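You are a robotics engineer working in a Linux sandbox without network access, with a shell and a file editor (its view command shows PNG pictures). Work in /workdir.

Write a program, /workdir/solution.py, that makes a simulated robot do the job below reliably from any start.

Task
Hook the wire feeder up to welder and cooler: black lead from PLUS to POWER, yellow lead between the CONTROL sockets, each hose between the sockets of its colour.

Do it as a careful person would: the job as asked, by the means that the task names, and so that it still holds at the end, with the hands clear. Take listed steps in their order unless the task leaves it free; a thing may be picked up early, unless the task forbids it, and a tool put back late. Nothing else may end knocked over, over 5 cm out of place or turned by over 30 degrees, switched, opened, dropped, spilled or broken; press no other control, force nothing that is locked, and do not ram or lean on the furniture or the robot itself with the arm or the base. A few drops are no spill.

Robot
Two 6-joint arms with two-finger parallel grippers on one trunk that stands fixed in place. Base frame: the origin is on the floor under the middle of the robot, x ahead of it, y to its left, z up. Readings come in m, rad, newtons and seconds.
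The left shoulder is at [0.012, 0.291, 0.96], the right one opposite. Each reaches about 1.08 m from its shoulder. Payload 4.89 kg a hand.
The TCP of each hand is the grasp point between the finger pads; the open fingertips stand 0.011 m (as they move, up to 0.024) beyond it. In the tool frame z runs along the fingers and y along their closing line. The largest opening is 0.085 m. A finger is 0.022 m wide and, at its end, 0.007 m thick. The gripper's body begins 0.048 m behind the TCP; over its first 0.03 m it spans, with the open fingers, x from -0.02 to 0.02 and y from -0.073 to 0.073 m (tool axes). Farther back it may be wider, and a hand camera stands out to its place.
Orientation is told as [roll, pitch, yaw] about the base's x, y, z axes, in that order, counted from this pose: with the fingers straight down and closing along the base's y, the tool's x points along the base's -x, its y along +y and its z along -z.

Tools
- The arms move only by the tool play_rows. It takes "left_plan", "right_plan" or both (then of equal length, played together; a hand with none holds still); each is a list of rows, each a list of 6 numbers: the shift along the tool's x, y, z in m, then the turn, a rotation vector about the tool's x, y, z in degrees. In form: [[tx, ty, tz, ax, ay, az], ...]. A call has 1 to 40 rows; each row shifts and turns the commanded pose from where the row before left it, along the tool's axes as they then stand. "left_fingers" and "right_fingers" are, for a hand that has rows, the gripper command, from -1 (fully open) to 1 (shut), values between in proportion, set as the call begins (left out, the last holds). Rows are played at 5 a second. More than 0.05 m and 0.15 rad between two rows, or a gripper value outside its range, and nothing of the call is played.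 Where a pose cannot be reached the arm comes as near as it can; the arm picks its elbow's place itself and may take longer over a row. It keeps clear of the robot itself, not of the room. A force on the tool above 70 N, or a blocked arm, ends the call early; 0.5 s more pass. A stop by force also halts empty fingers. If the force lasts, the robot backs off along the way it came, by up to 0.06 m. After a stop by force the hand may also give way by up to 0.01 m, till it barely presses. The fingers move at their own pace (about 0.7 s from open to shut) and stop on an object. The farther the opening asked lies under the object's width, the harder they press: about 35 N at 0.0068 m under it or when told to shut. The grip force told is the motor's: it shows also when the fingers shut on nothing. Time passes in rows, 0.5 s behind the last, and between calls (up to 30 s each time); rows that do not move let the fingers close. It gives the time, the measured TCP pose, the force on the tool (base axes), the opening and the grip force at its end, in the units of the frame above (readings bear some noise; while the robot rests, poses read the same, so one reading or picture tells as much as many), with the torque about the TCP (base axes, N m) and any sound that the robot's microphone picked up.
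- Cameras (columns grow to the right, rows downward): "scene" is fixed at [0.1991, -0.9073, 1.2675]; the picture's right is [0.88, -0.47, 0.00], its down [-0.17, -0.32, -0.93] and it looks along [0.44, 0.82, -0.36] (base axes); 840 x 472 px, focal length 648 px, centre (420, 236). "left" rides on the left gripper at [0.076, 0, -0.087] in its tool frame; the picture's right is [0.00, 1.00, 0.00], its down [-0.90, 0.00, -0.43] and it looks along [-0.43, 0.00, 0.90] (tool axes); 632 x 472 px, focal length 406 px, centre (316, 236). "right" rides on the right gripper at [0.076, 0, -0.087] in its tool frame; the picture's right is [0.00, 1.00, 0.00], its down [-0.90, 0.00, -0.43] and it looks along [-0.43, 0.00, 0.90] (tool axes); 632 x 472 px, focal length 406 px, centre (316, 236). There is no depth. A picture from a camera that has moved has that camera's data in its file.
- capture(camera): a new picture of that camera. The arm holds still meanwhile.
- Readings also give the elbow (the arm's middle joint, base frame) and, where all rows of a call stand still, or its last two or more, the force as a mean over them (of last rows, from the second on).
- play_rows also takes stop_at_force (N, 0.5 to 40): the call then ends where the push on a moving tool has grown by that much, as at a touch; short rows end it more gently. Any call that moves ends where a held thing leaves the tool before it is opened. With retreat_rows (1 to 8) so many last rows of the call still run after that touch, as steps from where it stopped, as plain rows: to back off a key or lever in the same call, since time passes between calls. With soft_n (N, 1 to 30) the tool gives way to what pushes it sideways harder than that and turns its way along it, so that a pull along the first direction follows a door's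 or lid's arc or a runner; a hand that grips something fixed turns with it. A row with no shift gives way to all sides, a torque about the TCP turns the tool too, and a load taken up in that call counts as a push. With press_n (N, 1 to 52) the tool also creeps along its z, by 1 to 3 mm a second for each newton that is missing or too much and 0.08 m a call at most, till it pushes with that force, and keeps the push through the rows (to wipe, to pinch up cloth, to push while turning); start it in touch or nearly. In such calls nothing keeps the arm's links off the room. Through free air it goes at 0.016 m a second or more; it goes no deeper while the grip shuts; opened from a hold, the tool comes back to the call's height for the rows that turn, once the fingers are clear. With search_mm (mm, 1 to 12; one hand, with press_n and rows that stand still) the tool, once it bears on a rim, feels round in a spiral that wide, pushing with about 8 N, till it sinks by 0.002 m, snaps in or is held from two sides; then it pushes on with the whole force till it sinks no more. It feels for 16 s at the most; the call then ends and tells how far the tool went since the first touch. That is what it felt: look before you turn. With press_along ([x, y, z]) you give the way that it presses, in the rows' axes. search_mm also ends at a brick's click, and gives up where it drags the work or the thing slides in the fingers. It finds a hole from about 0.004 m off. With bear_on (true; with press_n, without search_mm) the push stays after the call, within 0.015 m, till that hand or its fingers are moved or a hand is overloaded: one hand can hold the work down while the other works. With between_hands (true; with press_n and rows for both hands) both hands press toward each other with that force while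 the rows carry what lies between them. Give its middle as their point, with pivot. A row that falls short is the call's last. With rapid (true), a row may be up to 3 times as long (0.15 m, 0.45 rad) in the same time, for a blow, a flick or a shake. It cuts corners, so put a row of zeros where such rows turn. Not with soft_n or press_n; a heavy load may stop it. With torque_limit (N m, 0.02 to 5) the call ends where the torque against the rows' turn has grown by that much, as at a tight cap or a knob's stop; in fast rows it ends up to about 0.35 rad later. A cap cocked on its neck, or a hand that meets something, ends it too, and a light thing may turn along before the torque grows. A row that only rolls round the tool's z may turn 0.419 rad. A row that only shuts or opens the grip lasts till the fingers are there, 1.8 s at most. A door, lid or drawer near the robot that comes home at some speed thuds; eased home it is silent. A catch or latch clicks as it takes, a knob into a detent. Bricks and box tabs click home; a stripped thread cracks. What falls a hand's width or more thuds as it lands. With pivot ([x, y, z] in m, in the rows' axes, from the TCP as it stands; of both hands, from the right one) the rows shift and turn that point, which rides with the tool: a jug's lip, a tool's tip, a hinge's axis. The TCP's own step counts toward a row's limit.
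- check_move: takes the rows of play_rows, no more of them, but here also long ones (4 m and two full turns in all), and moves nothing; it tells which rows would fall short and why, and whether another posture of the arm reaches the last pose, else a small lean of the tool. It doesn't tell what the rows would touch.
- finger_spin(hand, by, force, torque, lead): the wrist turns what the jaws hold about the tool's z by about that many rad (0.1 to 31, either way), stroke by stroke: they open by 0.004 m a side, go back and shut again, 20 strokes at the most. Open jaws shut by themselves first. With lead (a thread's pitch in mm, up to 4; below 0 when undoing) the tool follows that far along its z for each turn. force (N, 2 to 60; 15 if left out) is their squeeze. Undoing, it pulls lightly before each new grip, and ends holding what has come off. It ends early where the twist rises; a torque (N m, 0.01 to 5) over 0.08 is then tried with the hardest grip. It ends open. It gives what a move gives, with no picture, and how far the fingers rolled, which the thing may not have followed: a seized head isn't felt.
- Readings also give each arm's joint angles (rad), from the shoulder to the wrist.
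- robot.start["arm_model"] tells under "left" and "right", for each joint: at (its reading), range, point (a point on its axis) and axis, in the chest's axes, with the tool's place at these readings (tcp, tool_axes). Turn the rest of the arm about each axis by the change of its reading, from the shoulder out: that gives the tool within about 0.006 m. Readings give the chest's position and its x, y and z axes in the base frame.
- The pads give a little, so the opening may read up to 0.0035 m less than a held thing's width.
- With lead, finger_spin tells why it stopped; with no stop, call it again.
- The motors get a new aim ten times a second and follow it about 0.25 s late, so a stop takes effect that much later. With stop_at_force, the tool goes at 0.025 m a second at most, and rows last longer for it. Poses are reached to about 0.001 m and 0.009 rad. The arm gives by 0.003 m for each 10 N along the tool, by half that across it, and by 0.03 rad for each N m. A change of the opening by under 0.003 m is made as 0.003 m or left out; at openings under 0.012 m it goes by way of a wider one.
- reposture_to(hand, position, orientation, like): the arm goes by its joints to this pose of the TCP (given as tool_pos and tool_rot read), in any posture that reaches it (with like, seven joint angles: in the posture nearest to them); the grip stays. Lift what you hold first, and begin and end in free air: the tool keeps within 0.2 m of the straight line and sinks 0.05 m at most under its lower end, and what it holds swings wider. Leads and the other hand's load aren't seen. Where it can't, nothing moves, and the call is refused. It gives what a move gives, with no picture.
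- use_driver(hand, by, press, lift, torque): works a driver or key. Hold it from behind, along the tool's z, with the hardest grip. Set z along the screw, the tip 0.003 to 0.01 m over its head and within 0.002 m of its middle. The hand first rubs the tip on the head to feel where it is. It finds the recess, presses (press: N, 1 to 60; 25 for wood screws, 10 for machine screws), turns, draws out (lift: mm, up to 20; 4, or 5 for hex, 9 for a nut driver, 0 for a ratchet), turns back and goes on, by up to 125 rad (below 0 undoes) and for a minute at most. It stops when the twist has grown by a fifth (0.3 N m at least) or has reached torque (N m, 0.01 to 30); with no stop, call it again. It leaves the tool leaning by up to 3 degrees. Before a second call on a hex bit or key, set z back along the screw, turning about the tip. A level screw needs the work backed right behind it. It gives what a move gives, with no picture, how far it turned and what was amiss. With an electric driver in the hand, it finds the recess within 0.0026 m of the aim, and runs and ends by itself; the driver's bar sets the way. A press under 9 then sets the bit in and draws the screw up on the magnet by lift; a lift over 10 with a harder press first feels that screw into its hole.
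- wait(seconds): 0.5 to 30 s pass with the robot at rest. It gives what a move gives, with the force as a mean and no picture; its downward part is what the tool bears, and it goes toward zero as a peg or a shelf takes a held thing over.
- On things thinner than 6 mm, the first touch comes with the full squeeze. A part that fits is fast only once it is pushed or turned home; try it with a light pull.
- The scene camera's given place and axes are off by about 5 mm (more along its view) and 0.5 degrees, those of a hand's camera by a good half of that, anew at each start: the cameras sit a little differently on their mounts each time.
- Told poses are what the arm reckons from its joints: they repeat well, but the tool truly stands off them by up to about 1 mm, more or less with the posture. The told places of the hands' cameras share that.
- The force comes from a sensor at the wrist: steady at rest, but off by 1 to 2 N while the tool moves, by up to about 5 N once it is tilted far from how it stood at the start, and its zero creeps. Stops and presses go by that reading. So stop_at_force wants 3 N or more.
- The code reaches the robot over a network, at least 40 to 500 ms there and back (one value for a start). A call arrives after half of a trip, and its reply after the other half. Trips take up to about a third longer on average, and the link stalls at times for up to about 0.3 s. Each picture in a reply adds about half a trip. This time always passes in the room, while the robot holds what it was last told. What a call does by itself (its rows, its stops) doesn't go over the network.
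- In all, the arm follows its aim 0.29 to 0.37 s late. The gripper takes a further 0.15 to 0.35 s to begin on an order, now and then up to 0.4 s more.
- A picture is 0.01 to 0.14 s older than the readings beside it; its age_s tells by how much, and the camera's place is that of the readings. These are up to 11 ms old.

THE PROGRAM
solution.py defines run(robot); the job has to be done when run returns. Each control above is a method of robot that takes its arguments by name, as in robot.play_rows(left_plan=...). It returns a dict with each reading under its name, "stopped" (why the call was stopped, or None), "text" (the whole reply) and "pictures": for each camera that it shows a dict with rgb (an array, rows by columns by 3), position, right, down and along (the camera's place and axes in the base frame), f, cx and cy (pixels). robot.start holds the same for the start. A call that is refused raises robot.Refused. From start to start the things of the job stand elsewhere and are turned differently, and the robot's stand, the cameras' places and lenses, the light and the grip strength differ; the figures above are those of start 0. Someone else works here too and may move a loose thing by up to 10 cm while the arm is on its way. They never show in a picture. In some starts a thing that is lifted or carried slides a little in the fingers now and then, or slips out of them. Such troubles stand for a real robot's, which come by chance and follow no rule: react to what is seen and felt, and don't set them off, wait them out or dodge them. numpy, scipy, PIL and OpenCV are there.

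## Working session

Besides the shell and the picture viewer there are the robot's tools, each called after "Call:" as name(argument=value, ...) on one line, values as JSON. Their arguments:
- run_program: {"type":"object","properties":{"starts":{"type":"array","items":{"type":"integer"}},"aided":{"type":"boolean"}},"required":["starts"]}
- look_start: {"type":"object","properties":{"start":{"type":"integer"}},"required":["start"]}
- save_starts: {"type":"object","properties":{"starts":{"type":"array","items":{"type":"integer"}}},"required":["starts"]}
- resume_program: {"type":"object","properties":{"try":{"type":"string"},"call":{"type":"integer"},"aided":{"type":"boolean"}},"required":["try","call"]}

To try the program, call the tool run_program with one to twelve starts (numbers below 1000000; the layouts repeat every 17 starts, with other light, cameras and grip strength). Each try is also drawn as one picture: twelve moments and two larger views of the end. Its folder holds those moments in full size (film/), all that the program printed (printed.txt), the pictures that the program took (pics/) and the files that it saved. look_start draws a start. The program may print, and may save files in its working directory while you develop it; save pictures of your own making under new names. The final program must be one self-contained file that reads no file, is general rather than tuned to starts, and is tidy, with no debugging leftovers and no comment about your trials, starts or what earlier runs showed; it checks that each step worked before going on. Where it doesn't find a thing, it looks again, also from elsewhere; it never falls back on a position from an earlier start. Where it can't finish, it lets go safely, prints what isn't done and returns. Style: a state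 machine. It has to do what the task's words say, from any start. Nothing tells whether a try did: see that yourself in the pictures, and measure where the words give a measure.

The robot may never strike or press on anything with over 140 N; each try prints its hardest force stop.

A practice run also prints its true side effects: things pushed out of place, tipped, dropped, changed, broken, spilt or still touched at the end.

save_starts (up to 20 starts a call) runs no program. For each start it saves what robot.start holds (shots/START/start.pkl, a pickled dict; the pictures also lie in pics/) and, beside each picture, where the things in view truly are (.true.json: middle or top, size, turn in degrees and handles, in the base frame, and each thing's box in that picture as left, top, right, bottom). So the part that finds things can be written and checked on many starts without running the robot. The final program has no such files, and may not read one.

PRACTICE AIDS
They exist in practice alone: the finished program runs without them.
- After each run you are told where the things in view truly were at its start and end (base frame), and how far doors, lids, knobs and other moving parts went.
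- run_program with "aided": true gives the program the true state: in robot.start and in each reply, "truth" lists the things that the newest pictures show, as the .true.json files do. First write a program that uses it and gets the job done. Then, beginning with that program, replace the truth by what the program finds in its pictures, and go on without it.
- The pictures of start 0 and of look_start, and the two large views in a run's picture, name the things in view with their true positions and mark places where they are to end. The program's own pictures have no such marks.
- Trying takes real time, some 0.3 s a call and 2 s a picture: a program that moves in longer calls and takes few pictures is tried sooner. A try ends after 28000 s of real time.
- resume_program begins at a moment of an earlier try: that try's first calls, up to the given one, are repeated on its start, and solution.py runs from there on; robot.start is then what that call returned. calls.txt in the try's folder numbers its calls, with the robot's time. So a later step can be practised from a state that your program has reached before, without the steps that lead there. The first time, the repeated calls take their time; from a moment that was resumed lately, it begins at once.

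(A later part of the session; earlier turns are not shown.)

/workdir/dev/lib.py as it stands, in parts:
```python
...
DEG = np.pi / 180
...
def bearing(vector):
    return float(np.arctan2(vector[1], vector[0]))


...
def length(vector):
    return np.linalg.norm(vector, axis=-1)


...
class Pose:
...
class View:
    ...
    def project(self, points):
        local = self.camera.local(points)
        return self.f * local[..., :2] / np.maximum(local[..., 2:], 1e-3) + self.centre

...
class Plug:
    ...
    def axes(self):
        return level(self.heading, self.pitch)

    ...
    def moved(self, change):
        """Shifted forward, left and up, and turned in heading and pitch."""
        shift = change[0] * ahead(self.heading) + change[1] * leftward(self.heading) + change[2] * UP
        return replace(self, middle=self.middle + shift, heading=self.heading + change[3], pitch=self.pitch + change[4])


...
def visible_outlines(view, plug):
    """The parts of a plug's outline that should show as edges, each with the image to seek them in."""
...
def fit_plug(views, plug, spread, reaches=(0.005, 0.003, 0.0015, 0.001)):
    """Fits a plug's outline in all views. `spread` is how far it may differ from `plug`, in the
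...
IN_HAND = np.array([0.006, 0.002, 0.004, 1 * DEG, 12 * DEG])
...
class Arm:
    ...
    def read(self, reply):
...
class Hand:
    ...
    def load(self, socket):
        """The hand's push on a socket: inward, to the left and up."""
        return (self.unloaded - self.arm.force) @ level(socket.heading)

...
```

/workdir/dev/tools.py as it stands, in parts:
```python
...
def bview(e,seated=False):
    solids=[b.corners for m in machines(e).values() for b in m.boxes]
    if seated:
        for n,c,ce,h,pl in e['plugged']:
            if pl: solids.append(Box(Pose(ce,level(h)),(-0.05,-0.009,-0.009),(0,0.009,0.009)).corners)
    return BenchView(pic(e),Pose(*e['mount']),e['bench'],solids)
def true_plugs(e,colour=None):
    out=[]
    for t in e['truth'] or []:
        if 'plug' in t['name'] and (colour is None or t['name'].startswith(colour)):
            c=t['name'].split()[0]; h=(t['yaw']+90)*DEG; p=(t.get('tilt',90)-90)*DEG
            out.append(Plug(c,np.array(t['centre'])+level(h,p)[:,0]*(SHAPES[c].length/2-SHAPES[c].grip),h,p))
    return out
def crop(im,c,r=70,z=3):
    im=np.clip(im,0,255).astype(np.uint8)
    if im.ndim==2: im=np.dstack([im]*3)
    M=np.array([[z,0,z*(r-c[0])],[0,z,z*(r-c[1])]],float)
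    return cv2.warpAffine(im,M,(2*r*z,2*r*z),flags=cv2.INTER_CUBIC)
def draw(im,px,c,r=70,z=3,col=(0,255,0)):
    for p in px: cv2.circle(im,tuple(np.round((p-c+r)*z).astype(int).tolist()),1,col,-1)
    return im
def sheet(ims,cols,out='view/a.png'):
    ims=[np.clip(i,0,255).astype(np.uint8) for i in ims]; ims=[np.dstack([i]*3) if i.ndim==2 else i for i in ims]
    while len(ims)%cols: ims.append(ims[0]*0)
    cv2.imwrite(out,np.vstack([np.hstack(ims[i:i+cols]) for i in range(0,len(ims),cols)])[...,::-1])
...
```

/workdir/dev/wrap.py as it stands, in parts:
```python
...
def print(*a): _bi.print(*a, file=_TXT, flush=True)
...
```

View /workdir/runs/011_start24/film.png

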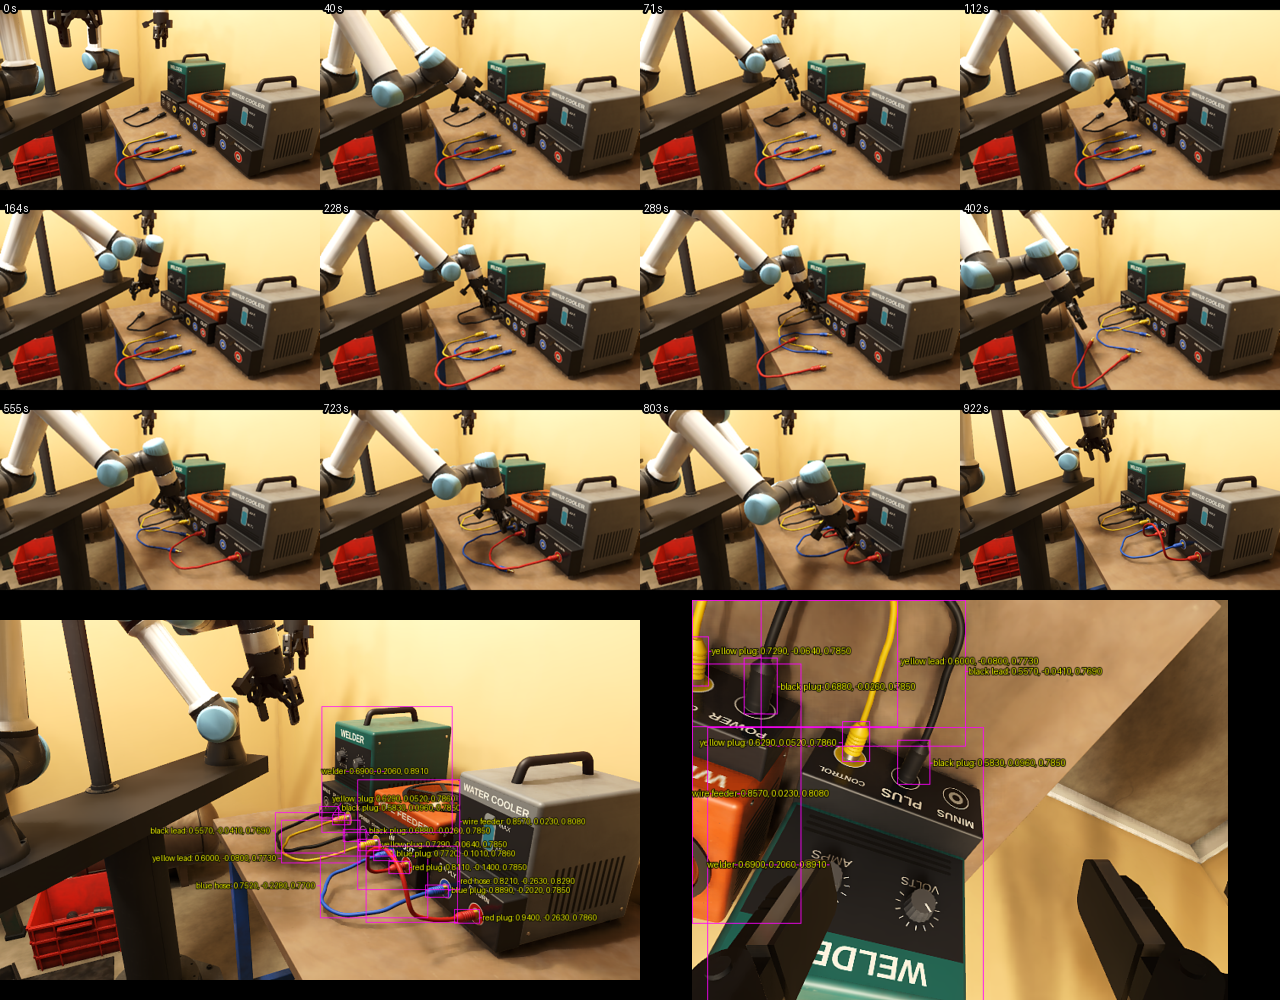

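```bash
cd /workdir; cat > dev/moved.py <<'E'
import pickle,sys,glob,numpy as np,re
for d in sorted(sum([glob.glob(f'/workdir/runs/{a}*') for a in sys.argv[1:]],[])):
    try: L=pickle.load(open(d+'/log.pkl','rb'))
    except Exception: continue
    txt=open(d+'/log.txt').read()
    touch=[int(m) for m in re.findall(r'\[(\d+)\] touch',txt)]+[int(m) for m in re.findall(r'\[(\d+)\] t=\d+ (?:insert|press|drag|carry|aim|put_back|slide)',txt)]
    last={}; out=[]; first={}
    for e in L:
        for t in e['truth'] or []:
            n=t['name']
            if 'plug' in n or 'centre' not in t: continue
            c=np.array(t['centre'])
            lead='lead' in n or 'hose' in n
            if not lead:
                f=first.setdefault(n,c)
                if np.linalg.norm(c-f)>0.003: out.append(f"{n} moved {np.linalg.norm(c-f)*1e3:.0f} by call {e['n']}"); first[n]=c
            elif n in last:
                m,p=last[n]
                if np.linalg.norm(c-p)>0.012 and not any(m<k<=e['n'] for k in touch): out.append(f"{n} {np.linalg.norm(c-p)*1e3:.0f}mm {m}-{e['n']} {e['state']}")
            last[n]=(e['n'],c)
    print(d.split('/')[-1],out, 'slid', len([1 for m in re.findall(r'hold sc ([\d.]+) .*?; ?sc ([\d.]+)|hold sc ([\d.]+) .* sc ([\d.]+)',txt) if m[2] and float(m[3])>float(m[2])+0.2]))
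print(sorted({t['name'] for e in L for t in e['truth'] or []}))
E
python3 dev/moved.py 009 010 011
```

```text
009_start3 ['yellow clamp bar moved 56 by call 9', 'yellow clamp bar moved 56 by call 11', 'yellow clamp bar moved 56 by call 11', 'yellow clamp bar moved 56 by call 13', 'yellow clamp bar moved 56 by call 13', 'yellow clamp bar moved 56 by call 15', 'yellow clamp bar moved 56 by call 15', 'yellow clamp bar moved 56 by call 446', 'yellow clamp bar moved 56 by call 448', 'yellow clamp bar moved 56 by call 450', 'yellow clamp bar moved 56 by call 450', 'yellow clamp bar moved 56 by call 452', 'yellow clamp bar moved 56 by call 452', 'yellow clamp bar moved 56 by call 469', 'yellow clamp bar moved 56 by call 469', 'yellow clamp bar moved 56 by call 471', 'yellow clamp bar moved 56 by call 473', 'yellow clamp bar moved 56 by call 485', 'yellow clamp bar moved 56 by call 529', 'yellow clamp bar moved 56 by call 531', 'yellow clamp bar moved 56 by call 531', 'yellow clamp bar moved 56 by call 540', 'yellow clamp bar moved 56 by call 540', 'yellow clamp bar moved 56 by call 558', 'yellow clamp bar moved 56 by call 558', 'yellow clamp bar moved 56 by call 560', 'yellow clamp bar moved 56 by call 560', 'yellow clamp bar moved 56 by call 580', 'yellow clamp bar moved 56 by call 641', 'yellow clamp bar moved 56 by call 643', 'yellow clamp bar moved 56 by call 643', 'yellow clamp bar moved 56 by call 655', 'yellow clamp bar moved 56 by call 655', 'yellow clamp bar moved 56 by call 676', 'yellow clamp bar moved 56 by call 676', 'yellow clamp bar moved 56 by call 678', 'yellow clamp bar moved 56 by call 678', 'yellow clamp bar moved 56 by call 698', 'yellow clamp bar moved 56 by call 698', 'yellow clamp bar moved 56 by call 700', 'yellow clamp bar moved 56 by call 700', 'yellow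 clamp bar moved 56 by call 702', 'yellow clamp bar moved 56 by call 702', 'yellow clamp bar moved 56 by call 704', 'yellow clamp bar moved 56 by call 704', 'yellow clamp bar moved 56 by call 706'] slid 0
009_start4 ['yellow clamp bar moved 57 by call 15', 'yellow clamp bar moved 57 by call 377', 'yellow clamp bar moved 57 by call 432', 'yellow clamp bar moved 57 by call 444', 'yellow clamp bar moved 57 by call 465', 'yellow clamp bar moved 57 by call 467', 'yellow clamp bar moved 57 by call 599', 'yellow clamp bar moved 57 by call 601'] slid 0
009_start5 ['yellow clamp bar moved 57 by call 15', 'yellow clamp bar moved 57 by call 263', 'yellow clamp bar moved 57 by call 267', 'yellow clamp bar moved 57 by call 279', 'yellow clamp bar moved 57 by call 323', 'yellow clamp bar moved 57 by call 325', 'yellow clamp bar moved 57 by call 325', 'yellow clamp bar moved 57 by call 334', 'yellow clamp bar moved 57 by call 355', 'yellow clamp bar moved 57 by call 357', 'yellow clamp bar moved 57 by call 435', 'yellow clamp bar moved 57 by call 447', 'yellow clamp bar moved 57 by call 469', 'yellow clamp bar moved 57 by call 471', 'yellow clamp bar moved 57 by call 491', 'yellow clamp bar moved 57 by call 493', 'yellow clamp bar moved 57 by call 495', 'yellow clamp bar moved 57 by call 497'] slid 0
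009_start6 ['yellow clamp bar moved 57 by call 440', 'yellow clamp bar moved 57 by call 442', 'yellow clamp bar moved 57 by call 498', 'yellow clamp bar moved 57 by call 500', 'yellow clamp bar moved 57 by call 502', 'yellow clamp bar moved 57 by call 514', 'yellow clamp bar moved 57 by call 535', 'yellow clamp bar moved 57 by call 537', 'yellow clamp bar moved 57 by call 622', 'yellow clamp bar moved 57 by call 634', 'yellow clamp bar moved 57 by call 683', 'yellow clamp bar moved 57 by call 685'] slid 0
010_start10 ['yellow clamp bar moved 57 by call 11', 'yellow clamp bar moved 57 by call 13', 'yellow clamp bar moved 57 by call 13', 'yellow clamp bar moved 57 by call 15', 'yellow clamp bar moved 57 by call 15', 'yellow clamp bar moved 57 by call 17', 'yellow clamp bar moved 57 by call 17', 'yellow clamp bar moved 57 by call 19', 'yellow clamp bar moved 57 by call 339', 'yellow clamp bar moved 57 by call 341', 'yellow clamp bar moved 57 by call 341', 'yellow clamp bar moved 57 by call 343', 'yellow clamp bar moved 57 by call 343', 'yellow clamp bar moved 57 by call 355', 'yellow clamp bar moved 57 by call 355', 'yellow clamp bar moved 57 by call 376', 'yellow clamp bar moved 57 by call 376', 'yellow clamp bar moved 57 by call 378', 'yellow clamp bar moved 57 by call 378', 'yellow clamp bar moved 57 by call 380', 'yellow clamp bar moved 57 by call 380', 'yellow clamp bar moved 57 by call 390', 'yellow clamp bar moved 57 by call 390', 'yellow clamp bar moved 57 by call 414', 'yellow clamp bar moved 57 by call 453', 'yellow clamp bar moved 57 by call 455', 'yellow clamp bar moved 57 by call 455', 'yellow clamp bar moved 57 by call 467', 'yellow clamp bar moved 57 by call 467', 'yellow clamp bar moved 57 by call 487', 'yellow clamp bar moved 57 by call 487', 'yellow clamp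 bar moved 57 by call 489', 'yellow clamp bar moved 57 by call 489', 'yellow clamp bar moved 57 by call 491', 'yellow clamp bar moved 57 by call 491', 'yellow clamp bar moved 57 by call 493', 'yellow clamp bar moved 57 by call 493', 'yellow clamp bar moved 57 by call 495', 'yellow clamp bar moved 57 by call 632', 'yellow clamp bar moved 57 by call 634', 'yellow clamp bar moved 57 by call 634', 'yellow clamp bar moved 57 by call 636', 'yellow clamp bar moved 57 by call 636', 'yellow clamp bar moved 57 by call 638', 'yellow clamp bar moved 57 by call 638', 'yellow clamp bar moved 57 by call 640', 'yellow clamp bar moved 57 by call 775', 'yellow clamp bar moved 57 by call 777', 'yellow clamp bar moved 57 by call 777', 'yellow clamp bar moved 57 by call 779', 'yellow clamp bar moved 57 by call 779', 'yellow clamp bar moved 57 by call 781', 'yellow clamp bar moved 57 by call 781', 'yellow clamp bar moved 57 by call 783'] slid 0
010_start11 ['yellow clamp bar moved 57 by call 9', 'yellow clamp bar moved 57 by call 11', 'yellow clamp bar moved 57 by call 11', 'yellow clamp bar moved 57 by call 13', 'yellow clamp bar moved 57 by call 13', 'yellow clamp bar moved 57 by call 15', 'yellow clamp bar moved 57 by call 15', 'yellow clamp bar moved 57 by call 202', 'yellow clamp bar moved 57 by call 204', 'yellow clamp bar moved 57 by call 206', 'yellow clamp bar moved 57 by call 206', 'yellow clamp bar moved 57 by call 218', 'yellow clamp bar moved 57 by call 267', 'yellow clamp bar moved 57 by call 269', 'yellow clamp bar moved 57 by call 269', 'yellow clamp bar moved 57 by call 281', 'yellow clamp bar moved 57 by call 281', 'yellow clamp bar moved 57 by call 304', 'yellow clamp bar moved 57 by call 315', 'yellow clamp bar moved 57 by call 361', 'yellow clamp bar moved 57 by call 394',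 'yellow clamp bar moved 57 by call 396', 'yellow clamp bar moved 57 by call 396', 'yellow clamp bar moved 57 by call 398', 'yellow clamp bar moved 57 by call 398', 'yellow clamp bar moved 57 by call 400', 'yellow clamp bar moved 57 by call 400', 'yellow clamp bar moved 57 by call 402'] slid 1
010_start12 ['yellow clamp bar moved 57 by call 17', 'yellow clamp bar moved 57 by call 147', 'yellow clamp bar moved 57 by call 271', 'yellow clamp bar moved 57 by call 283', 'yellow clamp bar moved 57 by call 314', 'yellow clamp bar moved 57 by call 348', 'yellow clamp bar moved 57 by call 348', 'yellow clamp bar moved 57 by call 352', 'yellow clamp bar moved 57 by call 354', 'yellow clamp bar moved 57 by call 371', 'yellow clamp bar moved 57 by call 413', 'yellow clamp bar moved 57 by call 415', 'yellow clamp bar moved 57 by call 499', 'yellow clamp bar moved 57 by call 501', 'yellow clamp bar moved 57 by call 503', 'yellow clamp bar moved 57 by call 505'] slid 1
010_start13 ['yellow clamp bar moved 56 by call 15', 'yellow clamp bar moved 56 by call 344', 'yellow clamp bar moved 56 by call 344', 'yellow clamp bar moved 56 by call 405', 'yellow clamp bar moved 56 by call 405', 'yellow clamp bar moved 56 by call 409', 'yellow clamp bar moved 56 by call 409', 'yellow clamp bar moved 56 by call 421', 'yellow clamp bar moved 56 by call 541', 'yellow clamp bar moved 56 by call 545'] slid 2
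010_start14 ['yellow clamp bar moved 56 by call 9', 'yellow clamp bar moved 56 by call 11', 'yellow clamp bar moved 56 by call 11', 'yellow clamp bar moved 56 by call 13', 'yellow clamp bar moved 56 by call 13', 'yellow clamp bar moved 56 by call 15', 'yellow clamp bar moved 56 by call 15', 'yellow clamp bar moved 56 by call 17', 'yellow clamp bar moved 56 by call 231', 'yellow clamp bar moved 56 by call 233', 'yellow clamp bar moved 56 by call 233', 'yellow clamp bar moved 56 by call 243', 'yellow clamp bar moved 56 by call 243', 'yellow clamp bar moved 56 by call 264', 'yellow clamp bar moved 56 by call 266', 'yellow clamp bar moved 56 by call 268', 'yellow clamp bar moved 56 by call 268', 'yellow clamp bar moved 56 by call 280', 'yellow clamp bar moved 56 by call 280', 'yellow clamp bar moved 56 by call 304', 'yellow clamp bar moved 56 by call 370', 'yellow clamp bar moved 56 by call 372', 'yellow clamp bar moved 56 by call 372', 'yellow clamp bar moved 56 by call 382', 'yellow clamp bar moved 56 by call 382', 'yellow clamp bar moved 56 by call 404', 'yellow clamp bar moved 56 by call 404', 'yellow clamp bar moved 56 by call 406', 'yellow clamp bar moved 56 by call 406', 'yellow clamp bar moved 56 by call 408', 'yellow clamp bar moved 56 by call 408', 'yellow clamp bar moved 56 by call 410', 'yellow clamp bar moved 56 by call 410', 'yellow clamp bar moved 56 by call 412'] slid 0
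010_start15 ['yellow clamp bar moved 55 by call 17', 'yellow clamp bar moved 55 by call 322', 'yellow clamp bar moved 55 by call 381', 'yellow clamp bar moved 55 by call 393', 'yellow clamp bar moved 55 by call 457', 'yellow clamp bar moved 55 by call 469', 'yellow clamp bar moved 55 by call 491', 'yellow clamp bar moved 55 by call 493'] slid 0
010_start16 ['yellow clamp bar moved 57 by call 15', 'yellow clamp bar moved 57 by call 207', 'yellow clamp bar moved 57 by call 207', 'yellow clamp bar moved 57 by call 209', 'yellow clamp bar moved 57 by call 272', 'yellow clamp bar moved 57 by call 276', 'yellow clamp bar moved 57 by call 276', 'yellow clamp bar moved 57 by call 288', 'yellow clamp bar moved 57 by call 288', 'yellow clamp bar moved 57 by call 381', 'yellow clamp bar moved 57 by call 381', 'yellow clamp bar moved 57 by call 413', 'yellow clamp bar moved 57 by call 413', 'yellow clamp bar moved 57 by call 434', 'yellow clamp bar moved 57 by call 434', 'yellow clamp bar moved 57 by call 438', 'yellow clamp bar moved 57 by call 438'] slid 1
010_start6 ['yellow clamp bar moved 57 by call 185', 'yellow clamp bar moved 57 by call 187', 'yellow clamp bar moved 57 by call 223', 'yellow clamp bar moved 57 by call 225', 'yellow clamp bar moved 57 by call 227', 'yellow clamp bar moved 57 by call 239', 'yellow clamp bar moved 57 by call 269', 'yellow clamp bar moved 57 by call 279', 'yellow clamp bar moved 57 by call 400', 'yellow clamp bar moved 57 by call 402', 'yellow clamp bar moved 57 by call 402', 'yellow clamp bar moved 57 by call 414', 'yellow clamp bar moved 57 by call 440', 'yellow clamp bar moved 57 by call 442'] slid 1
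010_start7 ['yellow clamp bar moved 55 by call 17', 'yellow clamp bar moved 55 by call 19', 'yellow clamp bar moved 55 by call 265', 'yellow clamp bar moved 55 by call 277', 'yellow clamp bar moved 55 by call 361', 'yellow clamp bar moved 55 by call 363', 'yellow clamp bar moved 55 by call 363', 'yellow clamp bar moved 55 by call 365', 'yellow clamp bar moved 55 by call 452', 'yellow clamp bar moved 55 by call 454'] slid 0
010_start8 ['yellow clamp bar moved 55 by call 9', 'yellow clamp bar moved 55 by call 11', 'yellow clamp bar moved 55 by call 11', 'yellow clamp bar moved 55 by call 13', 'yellow clamp bar moved 55 by call 13', 'yellow clamp bar moved 55 by call 15', 'yellow clamp bar moved 55 by call 15', 'yellow clamp bar moved 55 by call 17', 'yellow clamp bar moved 55 by call 232', 'yellow clamp bar moved 55 by call 234', 'yellow clamp bar moved 55 by call 234', 'yellow clamp bar moved 55 by call 236', 'yellow clamp bar moved 55 by call 236', 'yellow clamp bar moved 55 by call 238', 'yellow clamp bar moved 55 by call 238', 'yellow clamp bar moved 55 by call 255', 'yellow clamp bar moved 55 by call 255', 'yellow clamp bar moved 55 by call 257', 'yellow clamp bar moved 55 by call 257', 'yellow clamp bar moved 55 by call 259', 'yellow clamp bar moved 55 by call 259', 'yellow clamp bar moved 55 by call 271', 'yellow clamp bar moved 55 by call 271', 'yellow clamp bar moved 55 by call 292', 'yellow clamp bar moved 55 by call 292', 'yellow clamp bar moved 55 by call 294', 'yellow clamp bar moved 55 by call 294', 'yellow clamp bar moved 55 by call 296', 'yellow clamp bar moved 55 by call 296', 'yellow clamp bar moved 55 by call 305', 'yellow clamp bar moved 55 by call 305', 'yellow clamp bar moved 55 by call 329', 'yellow clamp bar moved 55 by call 407', 'yellow clamp bar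 moved 55 by call 409', 'yellow clamp bar moved 55 by call 409', 'yellow clamp bar moved 55 by call 422', 'yellow clamp bar moved 55 by call 424', 'yellow clamp bar moved 55 by call 426', 'yellow clamp bar moved 55 by call 426', 'yellow clamp bar moved 55 by call 438', 'yellow clamp bar moved 55 by call 438', 'yellow clamp bar moved 55 by call 459', 'yellow clamp bar moved 55 by call 459', 'yellow clamp bar moved 55 by call 461', 'yellow clamp bar moved 55 by call 461', 'yellow clamp bar moved 55 by call 463', 'yellow clamp bar moved 55 by call 463', 'yellow clamp bar moved 55 by call 465', 'yellow clamp bar moved 55 by call 465', 'yellow clamp bar moved 55 by call 467'] slid 1
010_start9 ['yellow clamp bar moved 57 by call 17', 'yellow clamp bar moved 57 by call 180', 'yellow clamp bar moved 57 by call 180', 'yellow clamp bar moved 57 by call 182', 'yellow clamp bar moved 57 by call 184', 'yellow clamp bar moved 57 by call 193', 'yellow clamp bar moved 57 by call 242', 'yellow clamp bar moved 57 by call 244', 'yellow clamp bar moved 57 by call 246', 'yellow clamp bar moved 57 by call 256', 'yellow clamp bar moved 57 by call 295', 'yellow clamp bar moved 57 by call 319', 'yellow clamp bar moved 57 by call 321', 'yellow clamp bar moved 57 by call 333', 'yellow clamp bar moved 57 by call 392', 'yellow clamp bar moved 57 by call 394'] slid 0
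011_start17 ['yellow clamp bar moved 57 by call 11', 'yellow clamp bar moved 57 by call 13', 'yellow clamp bar moved 57 by call 13', 'yellow clamp bar moved 57 by call 15', 'yellow clamp bar moved 57 by call 15', 'yellow clamp bar moved 57 by call 17', 'yellow clamp bar moved 57 by call 17', 'yellow clamp bar moved 57 by call 142', 'yellow clamp bar moved 57 by call 177', 'yellow clamp bar moved 57 by call 179', 'yellow clamp bar moved 57 by call 179', 'yellow clamp bar moved 57 by call 191', 'yellow clamp bar moved 57 by call 214', 'yellow clamp bar moved 57 by call 216', 'yellow clamp bar moved 57 by call 216', 'yellow clamp bar moved 57 by call 228', 'yellow clamp bar moved 57 by call 228', 'yellow clamp bar moved 57 by call 265', 'yellow clamp bar moved 57 by call 287', 'yellow clamp bar moved 57 by call 289', 'yellow clamp bar moved 57 by call 289', 'yellow clamp bar moved 57 by call 307', 'yellow clamp bar moved 57 by call 307', 'yellow clamp bar moved 57 by call 327', 'yellow clamp bar moved 57 by call 327', 'yellow clamp bar moved 57 by call 329', 'yellow clamp bar moved 57 by call 329', 'yellow clamp bar moved 57 by call 331', 'yellow clamp bar moved 57 by call 331', 'yellow clamp bar moved 57 by call 333', 'yellow clamp bar moved 57 by call 333', 'yellow clamp bar moved 57 by call 335'] slid 1
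011_start18 ['yellow clamp bar moved 57 by call 17', 'yellow clamp bar moved 57 by call 152', 'yellow clamp bar moved 57 by call 185', 'yellow clamp bar moved 57 by call 187', 'yellow clamp bar moved 57 by call 189', 'yellow clamp bar moved 57 by call 198', 'yellow clamp bar moved 57 by call 219', 'yellow clamp bar moved 57 by call 221', 'yellow clamp bar moved 57 by call 221', 'yellow clamp bar moved 57 by call 223', 'yellow clamp bar moved 57 by call 223', 'yellow clamp bar moved 57 by call 235', 'yellow clamp bar moved 57 by call 330', 'yellow clamp bar moved 57 by call 332'] slid 0
011_start19 ['yellow clamp bar moved 57 by call 15', 'yellow clamp bar moved 57 by call 181', 'yellow clamp bar moved 57 by call 181', 'yellow clamp bar moved 57 by call 248', 'yellow clamp bar moved 57 by call 248', 'yellow clamp bar moved 57 by call 252', 'yellow clamp bar moved 57 by call 252', 'yellow clamp bar moved 57 by call 261', 'yellow clamp bar moved 57 by call 325', 'yellow clamp bar moved 57 by call 358', 'yellow clamp bar moved 57 by call 358'] slid 0
011_start24 ['yellow clamp bar moved 57 by call 17', 'yellow clamp bar moved 57 by call 155', 'yellow clamp bar moved 57 by call 155', 'yellow clamp bar moved 57 by call 190', 'yellow clamp bar moved 57 by call 227', 'yellow clamp bar moved 57 by call 239', 'yellow clamp bar moved 57 by call 353', 'yellow clamp bar moved 57 by call 397', 'yellow clamp bar moved 57 by call 397', 'yellow clamp bar moved 57 by call 401'] slid 0
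011_start25 ['yellow clamp bar moved 55 by call 11', 'yellow clamp bar moved 55 by call 13', 'yellow clamp bar moved 55 by call 13', 'yellow clamp bar moved 55 by call 15', 'yellow clamp bar moved 55 by call 15', 'yellow clamp bar moved 55 by call 17', 'yellow clamp bar moved 55 by call 17', 'yellow clamp bar moved 55 by call 172', 'yellow clamp bar moved 55 by call 172', 'yellow clamp bar moved 55 by call 174', 'yellow clamp bar moved 55 by call 174', 'yellow clamp bar moved 55 by call 176', 'yellow clamp bar moved 55 by call 176', 'yellow clamp bar moved 55 by call 178', 'yellow clamp bar moved 55 by call 197', 'yellow clamp bar moved 55 by call 199', 'yellow clamp bar moved 55 by call 199', 'yellow clamp bar moved 55 by call 201', 'yellow clamp bar moved 55 by call 201', 'yellow clamp bar moved 55 by call 213', 'yellow clamp bar moved 55 by call 213', 'yellow clamp bar moved 55 by call 238', 'yellow clamp bar moved 55 by call 238', 'yellow clamp bar moved 55 by call 240', 'yellow clamp bar moved 55 by call 240', 'yellow clamp bar moved 55 by call 242', 'yellow clamp bar moved 55 by call 242', 'yellow clamp bar moved 55 by call 254', 'yellow clamp bar moved 55 by call 254', 'yellow clamp bar moved 55 by call 277', 'yellow clamp bar moved 55 by call 320', 'long frame tube moved 60 by call 320', 'yellow clamp bar moved 55 by call 322', 'yellow clamp bar moved 55 by call 322', 'long frame tube moved 60 by call 322', 'yellow clamp bar moved 55 by call 324', 'yellow clamp bar moved 55 by call 324', 'yellow clamp bar moved 55 by call 326', 'yellow clamp bar moved 55 by call 326', 'yellow clamp bar moved 55 by call 328', 'yellow clamp bar moved 55 by call 328', 'yellow clamp bar moved 55 by call 339', 'yellow clamp bar moved 55 by call 341', 'yellow clamp bar moved 55 by call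 343', 'yellow clamp bar moved 55 by call 343', 'yellow clamp bar moved 55 by call 355', 'yellow clamp bar moved 55 by call 355', 'yellow clamp bar moved 55 by call 379', 'yellow clamp bar moved 55 by call 379', 'yellow clamp bar moved 55 by call 381', 'yellow clamp bar moved 55 by call 381', 'yellow clamp bar moved 55 by call 383', 'yellow clamp bar moved 55 by call 383', 'yellow clamp bar moved 55 by call 385', 'yellow clamp bar moved 55 by call 385', 'yellow clamp bar moved 55 by call 387'] slid 0
011_start26 ['yellow clamp bar moved 57 by call 17', 'yellow clamp bar moved 57 by call 181', 'yellow clamp bar moved 57 by call 181', 'yellow clamp bar moved 57 by call 183', 'yellow clamp bar moved 57 by call 185', 'yellow clamp bar moved 57 by call 197', 'yellow clamp bar moved 57 by call 246', 'yellow clamp bar moved 57 by call 248', 'yellow clamp bar moved 57 by call 250', 'yellow clamp bar moved 57 by call 259', 'yellow clamp bar moved 57 by call 306', 'yellow clamp bar moved 57 by call 321', 'yellow clamp bar moved 57 by call 380', 'yellow clamp bar moved 57 by call 382'] slid 0
011_start27 ['yellow clamp bar moved 55 by call 9', 'yellow clamp bar moved 55 by call 11', 'yellow clamp bar moved 55 by call 11', 'yellow clamp bar moved 55 by call 13', 'yellow clamp bar moved 55 by call 13', 'yellow clamp bar moved 55 by call 15', 'yellow clamp bar moved 55 by call 15', 'yellow clamp bar moved 55 by call 17', 'yellow clamp bar moved 55 by call 200', 'yellow clamp bar moved 55 by call 202', 'yellow clamp bar moved 55 by call 202', 'yellow clamp bar moved 55 by call 204', 'yellow clamp bar moved 55 by call 204', 'yellow clamp bar moved 55 by call 215', 'yellow clamp bar moved 55 by call 215', 'yellow clamp bar moved 55 by call 240', 'yellow clamp bar moved 55 by call 240', 'yellow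 clamp bar moved 55 by call 242', 'yellow clamp bar moved 55 by call 242', 'yellow clamp bar moved 55 by call 244', 'yellow clamp bar moved 55 by call 244', 'yellow clamp bar moved 55 by call 256', 'yellow clamp bar moved 55 by call 256', 'yellow clamp bar moved 55 by call 276', 'yellow clamp bar moved 55 by call 313', 'yellow clamp bar moved 55 by call 315', 'yellow clamp bar moved 55 by call 315', 'yellow clamp bar moved 55 by call 327', 'yellow clamp bar moved 55 by call 327', 'yellow clamp bar moved 55 by call 350', 'yellow clamp bar moved 55 by call 350', 'yellow clamp bar moved 55 by call 352', 'yellow clamp bar moved 55 by call 352', 'yellow clamp bar moved 55 by call 354', 'yellow clamp bar moved 55 by call 354', 'yellow clamp bar moved 55 by call 356', 'yellow clamp bar moved 55 by call 356', 'yellow clamp bar moved 55 by call 358'] slid 0
011_start29 ['yellow clamp bar moved 56 by call 9', 'yellow clamp bar moved 56 by call 11', 'yellow clamp bar moved 56 by call 11', 'yellow clamp bar moved 56 by call 13', 'yellow clamp bar moved 56 by call 13', 'yellow clamp bar moved 56 by call 15', 'yellow clamp bar moved 56 by call 15', 'yellow clamp bar moved 56 by call 151', 'yellow clamp bar moved 56 by call 189', 'yellow clamp bar moved 56 by call 191', 'yellow clamp bar moved 56 by call 191', 'yellow clamp bar moved 56 by call 203', 'yellow clamp bar moved 56 by call 228', 'yellow clamp bar moved 56 by call 230', 'yellow clamp bar moved 56 by call 230', 'yellow clamp bar moved 56 by call 239', 'yellow clamp bar moved 56 by call 239', 'yellow clamp bar moved 56 by call 288', 'yellow clamp bar moved 56 by call 290', 'yellow clamp bar moved 56 by call 292', 'yellow clamp bar moved 56 by call 292', 'yellow clamp bar moved 56 by call 314', 'yellow clamp bar moved 56 by call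 352', 'yellow clamp bar moved 56 by call 354', 'yellow clamp bar moved 56 by call 354', 'yellow clamp bar moved 56 by call 372', 'yellow clamp bar moved 56 by call 372', 'yellow clamp bar moved 56 by call 397', 'yellow clamp bar moved 56 by call 397', 'yellow clamp bar moved 56 by call 399', 'yellow clamp bar moved 56 by call 399', 'yellow clamp bar moved 56 by call 401', 'yellow clamp bar moved 56 by call 401', 'yellow clamp bar moved 56 by call 403', 'yellow clamp bar moved 56 by call 403', 'yellow clamp bar moved 56 by call 405'] slid 0
011_start30 ['yellow clamp bar moved 57 by call 17', 'yellow clamp bar moved 57 by call 200', 'yellow clamp bar moved 57 by call 200', 'yellow clamp bar moved 57 by call 263', 'yellow clamp bar moved 57 by call 263', 'yellow clamp bar moved 57 by call 267', 'yellow clamp bar moved 57 by call 267', 'yellow clamp bar moved 57 by call 276', 'yellow clamp bar moved 57 by call 396', 'yellow clamp bar moved 57 by call 400'] slid 0
011_start32 ['yellow clamp bar moved 55 by call 11', 'yellow clamp bar moved 55 by call 13', 'yellow clamp bar moved 55 by call 13', 'yellow clamp bar moved 55 by call 15', 'yellow clamp bar moved 55 by call 15', 'yellow clamp bar moved 55 by call 17', 'yellow clamp bar moved 55 by call 17', 'yellow clamp bar moved 55 by call 213', 'yellow clamp bar moved 55 by call 215', 'yellow clamp bar moved 55 by call 217', 'yellow clamp bar moved 55 by call 217', 'yellow clamp bar moved 55 by call 229', 'yellow clamp bar moved 55 by call 253', 'yellow clamp bar moved 55 by call 255', 'yellow clamp bar moved 55 by call 255', 'yellow clamp bar moved 55 by call 266', 'yellow clamp bar moved 55 by call 266', 'yellow clamp bar moved 55 by call 292', 'yellow clamp bar moved 55 by call 292', 'yellow clamp bar moved 55 by call 294',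 'yellow clamp bar moved 55 by call 294', 'yellow clamp bar moved 55 by call 296', 'yellow clamp bar moved 55 by call 296', 'yellow clamp bar moved 55 by call 299', 'yellow clamp bar moved 55 by call 299', 'yellow clamp bar moved 55 by call 301', 'yellow clamp bar moved 55 by call 301', 'yellow clamp bar moved 55 by call 303', 'yellow clamp bar moved 55 by call 303', 'yellow clamp bar moved 55 by call 315', 'yellow clamp bar moved 55 by call 315', 'yellow clamp bar moved 55 by call 341', 'yellow clamp bar moved 55 by call 341', 'yellow clamp bar moved 55 by call 343', 'yellow clamp bar moved 55 by call 343', 'yellow clamp bar moved 55 by call 355', 'yellow clamp bar moved 55 by call 355', 'yellow clamp bar moved 55 by call 379', 'yellow clamp bar moved 55 by call 441', 'yellow clamp bar moved 55 by call 443', 'yellow clamp bar moved 55 by call 443', 'yellow clamp bar moved 55 by call 452', 'yellow clamp bar moved 55 by call 452', 'yellow clamp bar moved 55 by call 473', 'yellow clamp bar moved 55 by call 473', 'yellow clamp bar moved 55 by call 475', 'yellow clamp bar moved 55 by call 475', 'yellow clamp bar moved 55 by call 477', 'yellow clamp bar moved 55 by call 477', 'yellow clamp bar moved 55 by call 479', 'yellow clamp bar moved 55 by call 479', 'yellow clamp bar moved 55 by call 481'] slid 0
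['black lead', 'black plug', 'blue hose', 'blue plug', 'long frame tube', 'red hose', 'red plug', 'water cooler', 'welder', 'wire feeder', 'yellow clamp bar', 'yellow lead', 'yellow plug']
```

```bash
cd /workdir; cat > dev/moved.py <<'E'
import pickle,sys,glob,numpy as np,re
tot=0
for d in sorted(sum([glob.glob(f'/workdir/runs/{a}*') for a in sys.argv[1:]],[])):
    try: L=pickle.load(open(d+'/log.pkl','rb'))
    except Exception: continue
    txt=open(d+'/log.txt').read(); tot+=1
    touch=[int(m) for m in re.findall(r'\[(\d+)\] touch',txt)]+[int(m) for m in re.findall(r'\[(\d+)\] t=\d+ (?:insert|press|drag|carry|aim|put_back|slide)',txt)]
    last={}; out=[]; places={}; most={}
    for e in L:
        names=[t['name'] for t in e['truth'] or []]
        for t in e['truth'] or []:
            n=t['name']
            if 'plug' in n or 'centre' not in t: continue
            c=np.array(t['centre']); most[n]=max(most.get(n,0),names.count(n))
            if not('lead' in n or 'hose' in n):
                if all(np.linalg.norm(c-p)>0.004 for p in places.setdefault(n,[])): places[n].append(c)
            elif n in last:
                m,p=last[n]
                if np.linalg.norm(c-p)>0.012 and not any(m<k<=e['n'] for k in touch): out.append(f"{n} {np.linalg.norm(c-p)*1e3:.0f}mm {m}-{e['n']} {e['state']}")
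            last[n]=(e['n'],c)
    out+=[f'{n} at {len(p)} places' for n,p in places.items() if len(p)>most[n]]
    if out: print(d.split('/')[-1],out[:4])
    for l in re.findall(r'\] hold (.*)',txt):
        s=[float(x) for x in re.findall(r'sc ([\d.]+)',l)]
        if s[1]>s[0]+0.2: print('  ',d.split('/')[-1],l.replace(', ',',')[:170])
print(tot,'runs; most at once',most)
E
python3 dev/moved.py 009 010 011
```

```text
   010_start11 sc 0.46 d [-0.4,-0.4,-0.4] dp 0.6 err [-2.2,0.2,-0.2] h 0.5 p 0.0 sc 0.77 d [3.8,0.4,4.0] dp -6.3 err [2.0,1.0,4.2] h -0.0 p 0.0
   010_start12 sc 0.19 d [-0.2,0.3,-0.5] dp 0.2 err [6.9,2.3,5.2] h 0.4 p 3.0 sc 0.97 d [-5.7,-0.3,-6.2] dp 5.0 err [1.0,1.7,-0.3] h 0.6 p 3.0
   010_start13 sc 0.41 d [-0.2,-0.7,0.0] dp -0.0 err [0.0,-1.7,0.1] h -0.9 p 0.0 sc 0.75 d [-4.3,-0.6,3.5] dp -25.5 err [-4.1,-1.5,3.6] h -0.6 p 0.0
   010_start13 sc 0.41 d [-0.1,-0.1,0.0] dp 0.0 err [1.0,-1.4,0.1] h -0.1 p 0.0 sc 0.74 d [-4.3,0.2,3.4] dp -25.0 err [-3.2,-1.2,3.5] h 0.2 p 0.0
   010_start16 sc 0.37 d [-0.2,1.0,-0.3] dp 0.3 err [0.1,1.0,0.2] h -0.1 p 0.0 sc 0.60 d [4.0,1.4,1.9] dp -2.7 err [4.3,1.3,2.4] h -0.6 p 0.0
   010_start6 sc 0.48 d [-0.2,0.1,-0.4] dp 0.6 err [0.6,-0.1,1.3] h -15.8 p 26.0 sc 0.86 d [-0.1,0.2,-2.1] dp 24.8 err [0.1,0.0,-0.2] h -16.1 p 26.0
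   010_start8 sc 0.35 d [0.1,-1.5,0.1] dp -0.0 err [1.5,-1.5,1.0] h -0.0 p 0.0 sc 0.62 d [-3.6,-2.7,2.5] dp -22.2 err [-2.2,-2.7,3.3] h -0.1 p 0.0
   011_start17 sc 0.44 d [-0.3,0.3,-0.4] dp 0.4 err [0.4,0.8,0.3] h 0.1 p 0.0 sc 0.73 d [4.6,0.8,2.2] dp -1.9 err [5.4,1.3,2.8] h -0.5 p 0.0
25 runs; most at once {'black lead': 1, 'yellow lead': 1, 'blue hose': 1, 'red hose': 1, 'water cooler': 1, 'yellow clamp bar': 2, 'wire feeder': 1, 'welder': 1, 'long frame tube': 1}
```

```bash
cd /workdir; cat > dev/t_hand.py <<'E'
exec(open('dev/tools.py').read())
import re
def cases(prefixes=('009','010','011')):
    for d in sorted(sum([glob.glob(f'runs/{a}*') for a in prefixes],[])):
        for e in load(d[5:]):
            if e['state']=='aim' and e['held'] is not None:
                ps=Pose(*e['pose'])@Pose(*e['held']); p=Plug(e['colour'],ps.place,bearing(ps.axes[:,0]),np.arcsin(ps.axes[2,0]))
                T=true_plugs(e,e['colour'])
                if T: yield d[5:],e,p,min(T,key=lambda t:length(t.middle-p.middle))
if __name__=='__main__':
    C=list(cases()); pickle.dump([(r,e,(p.middle,p.heading,p.pitch),(t.middle,t.heading,t.pitch)) for r,e,p,t in C],open('/tmp/hand.pkl','wb')); print(len(C))
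    ims=[]
    for r,e,p,t in C:
        if r not in('010_start11','010_start13','010_start16','010_start8','011_start17','010_start6'): continue
        v=bview(e); kept=fit_plug([v],p,np.array([0.001,0.002,0.001,DEG,2*DEG]),(0.002,0.001))
        slid=max((fit_plug([v],p.moved([f,0,0,0,a*DEG]),IN_HAND) for f,a in((0,0),(0.008,0),(-0.008,0),(0,18),(0,-18))),key=lambda f:f.score)
        if slid.score>kept.score+0.2:
            c=v.project(p.middle); im=crop(255*(v.rgb/255)**0.6,c,r=100,z=2)
            for q,col in((t,(0,255,0)),(slid,(255,0,255))):
                for _,_,fl,_ in visible_outlines(v,q): draw(im,fl,c,100,2,col)
            ims.append(im)
    sheet(ims,4)
E
python3 dev/t_hand.py
```

```text
222
```

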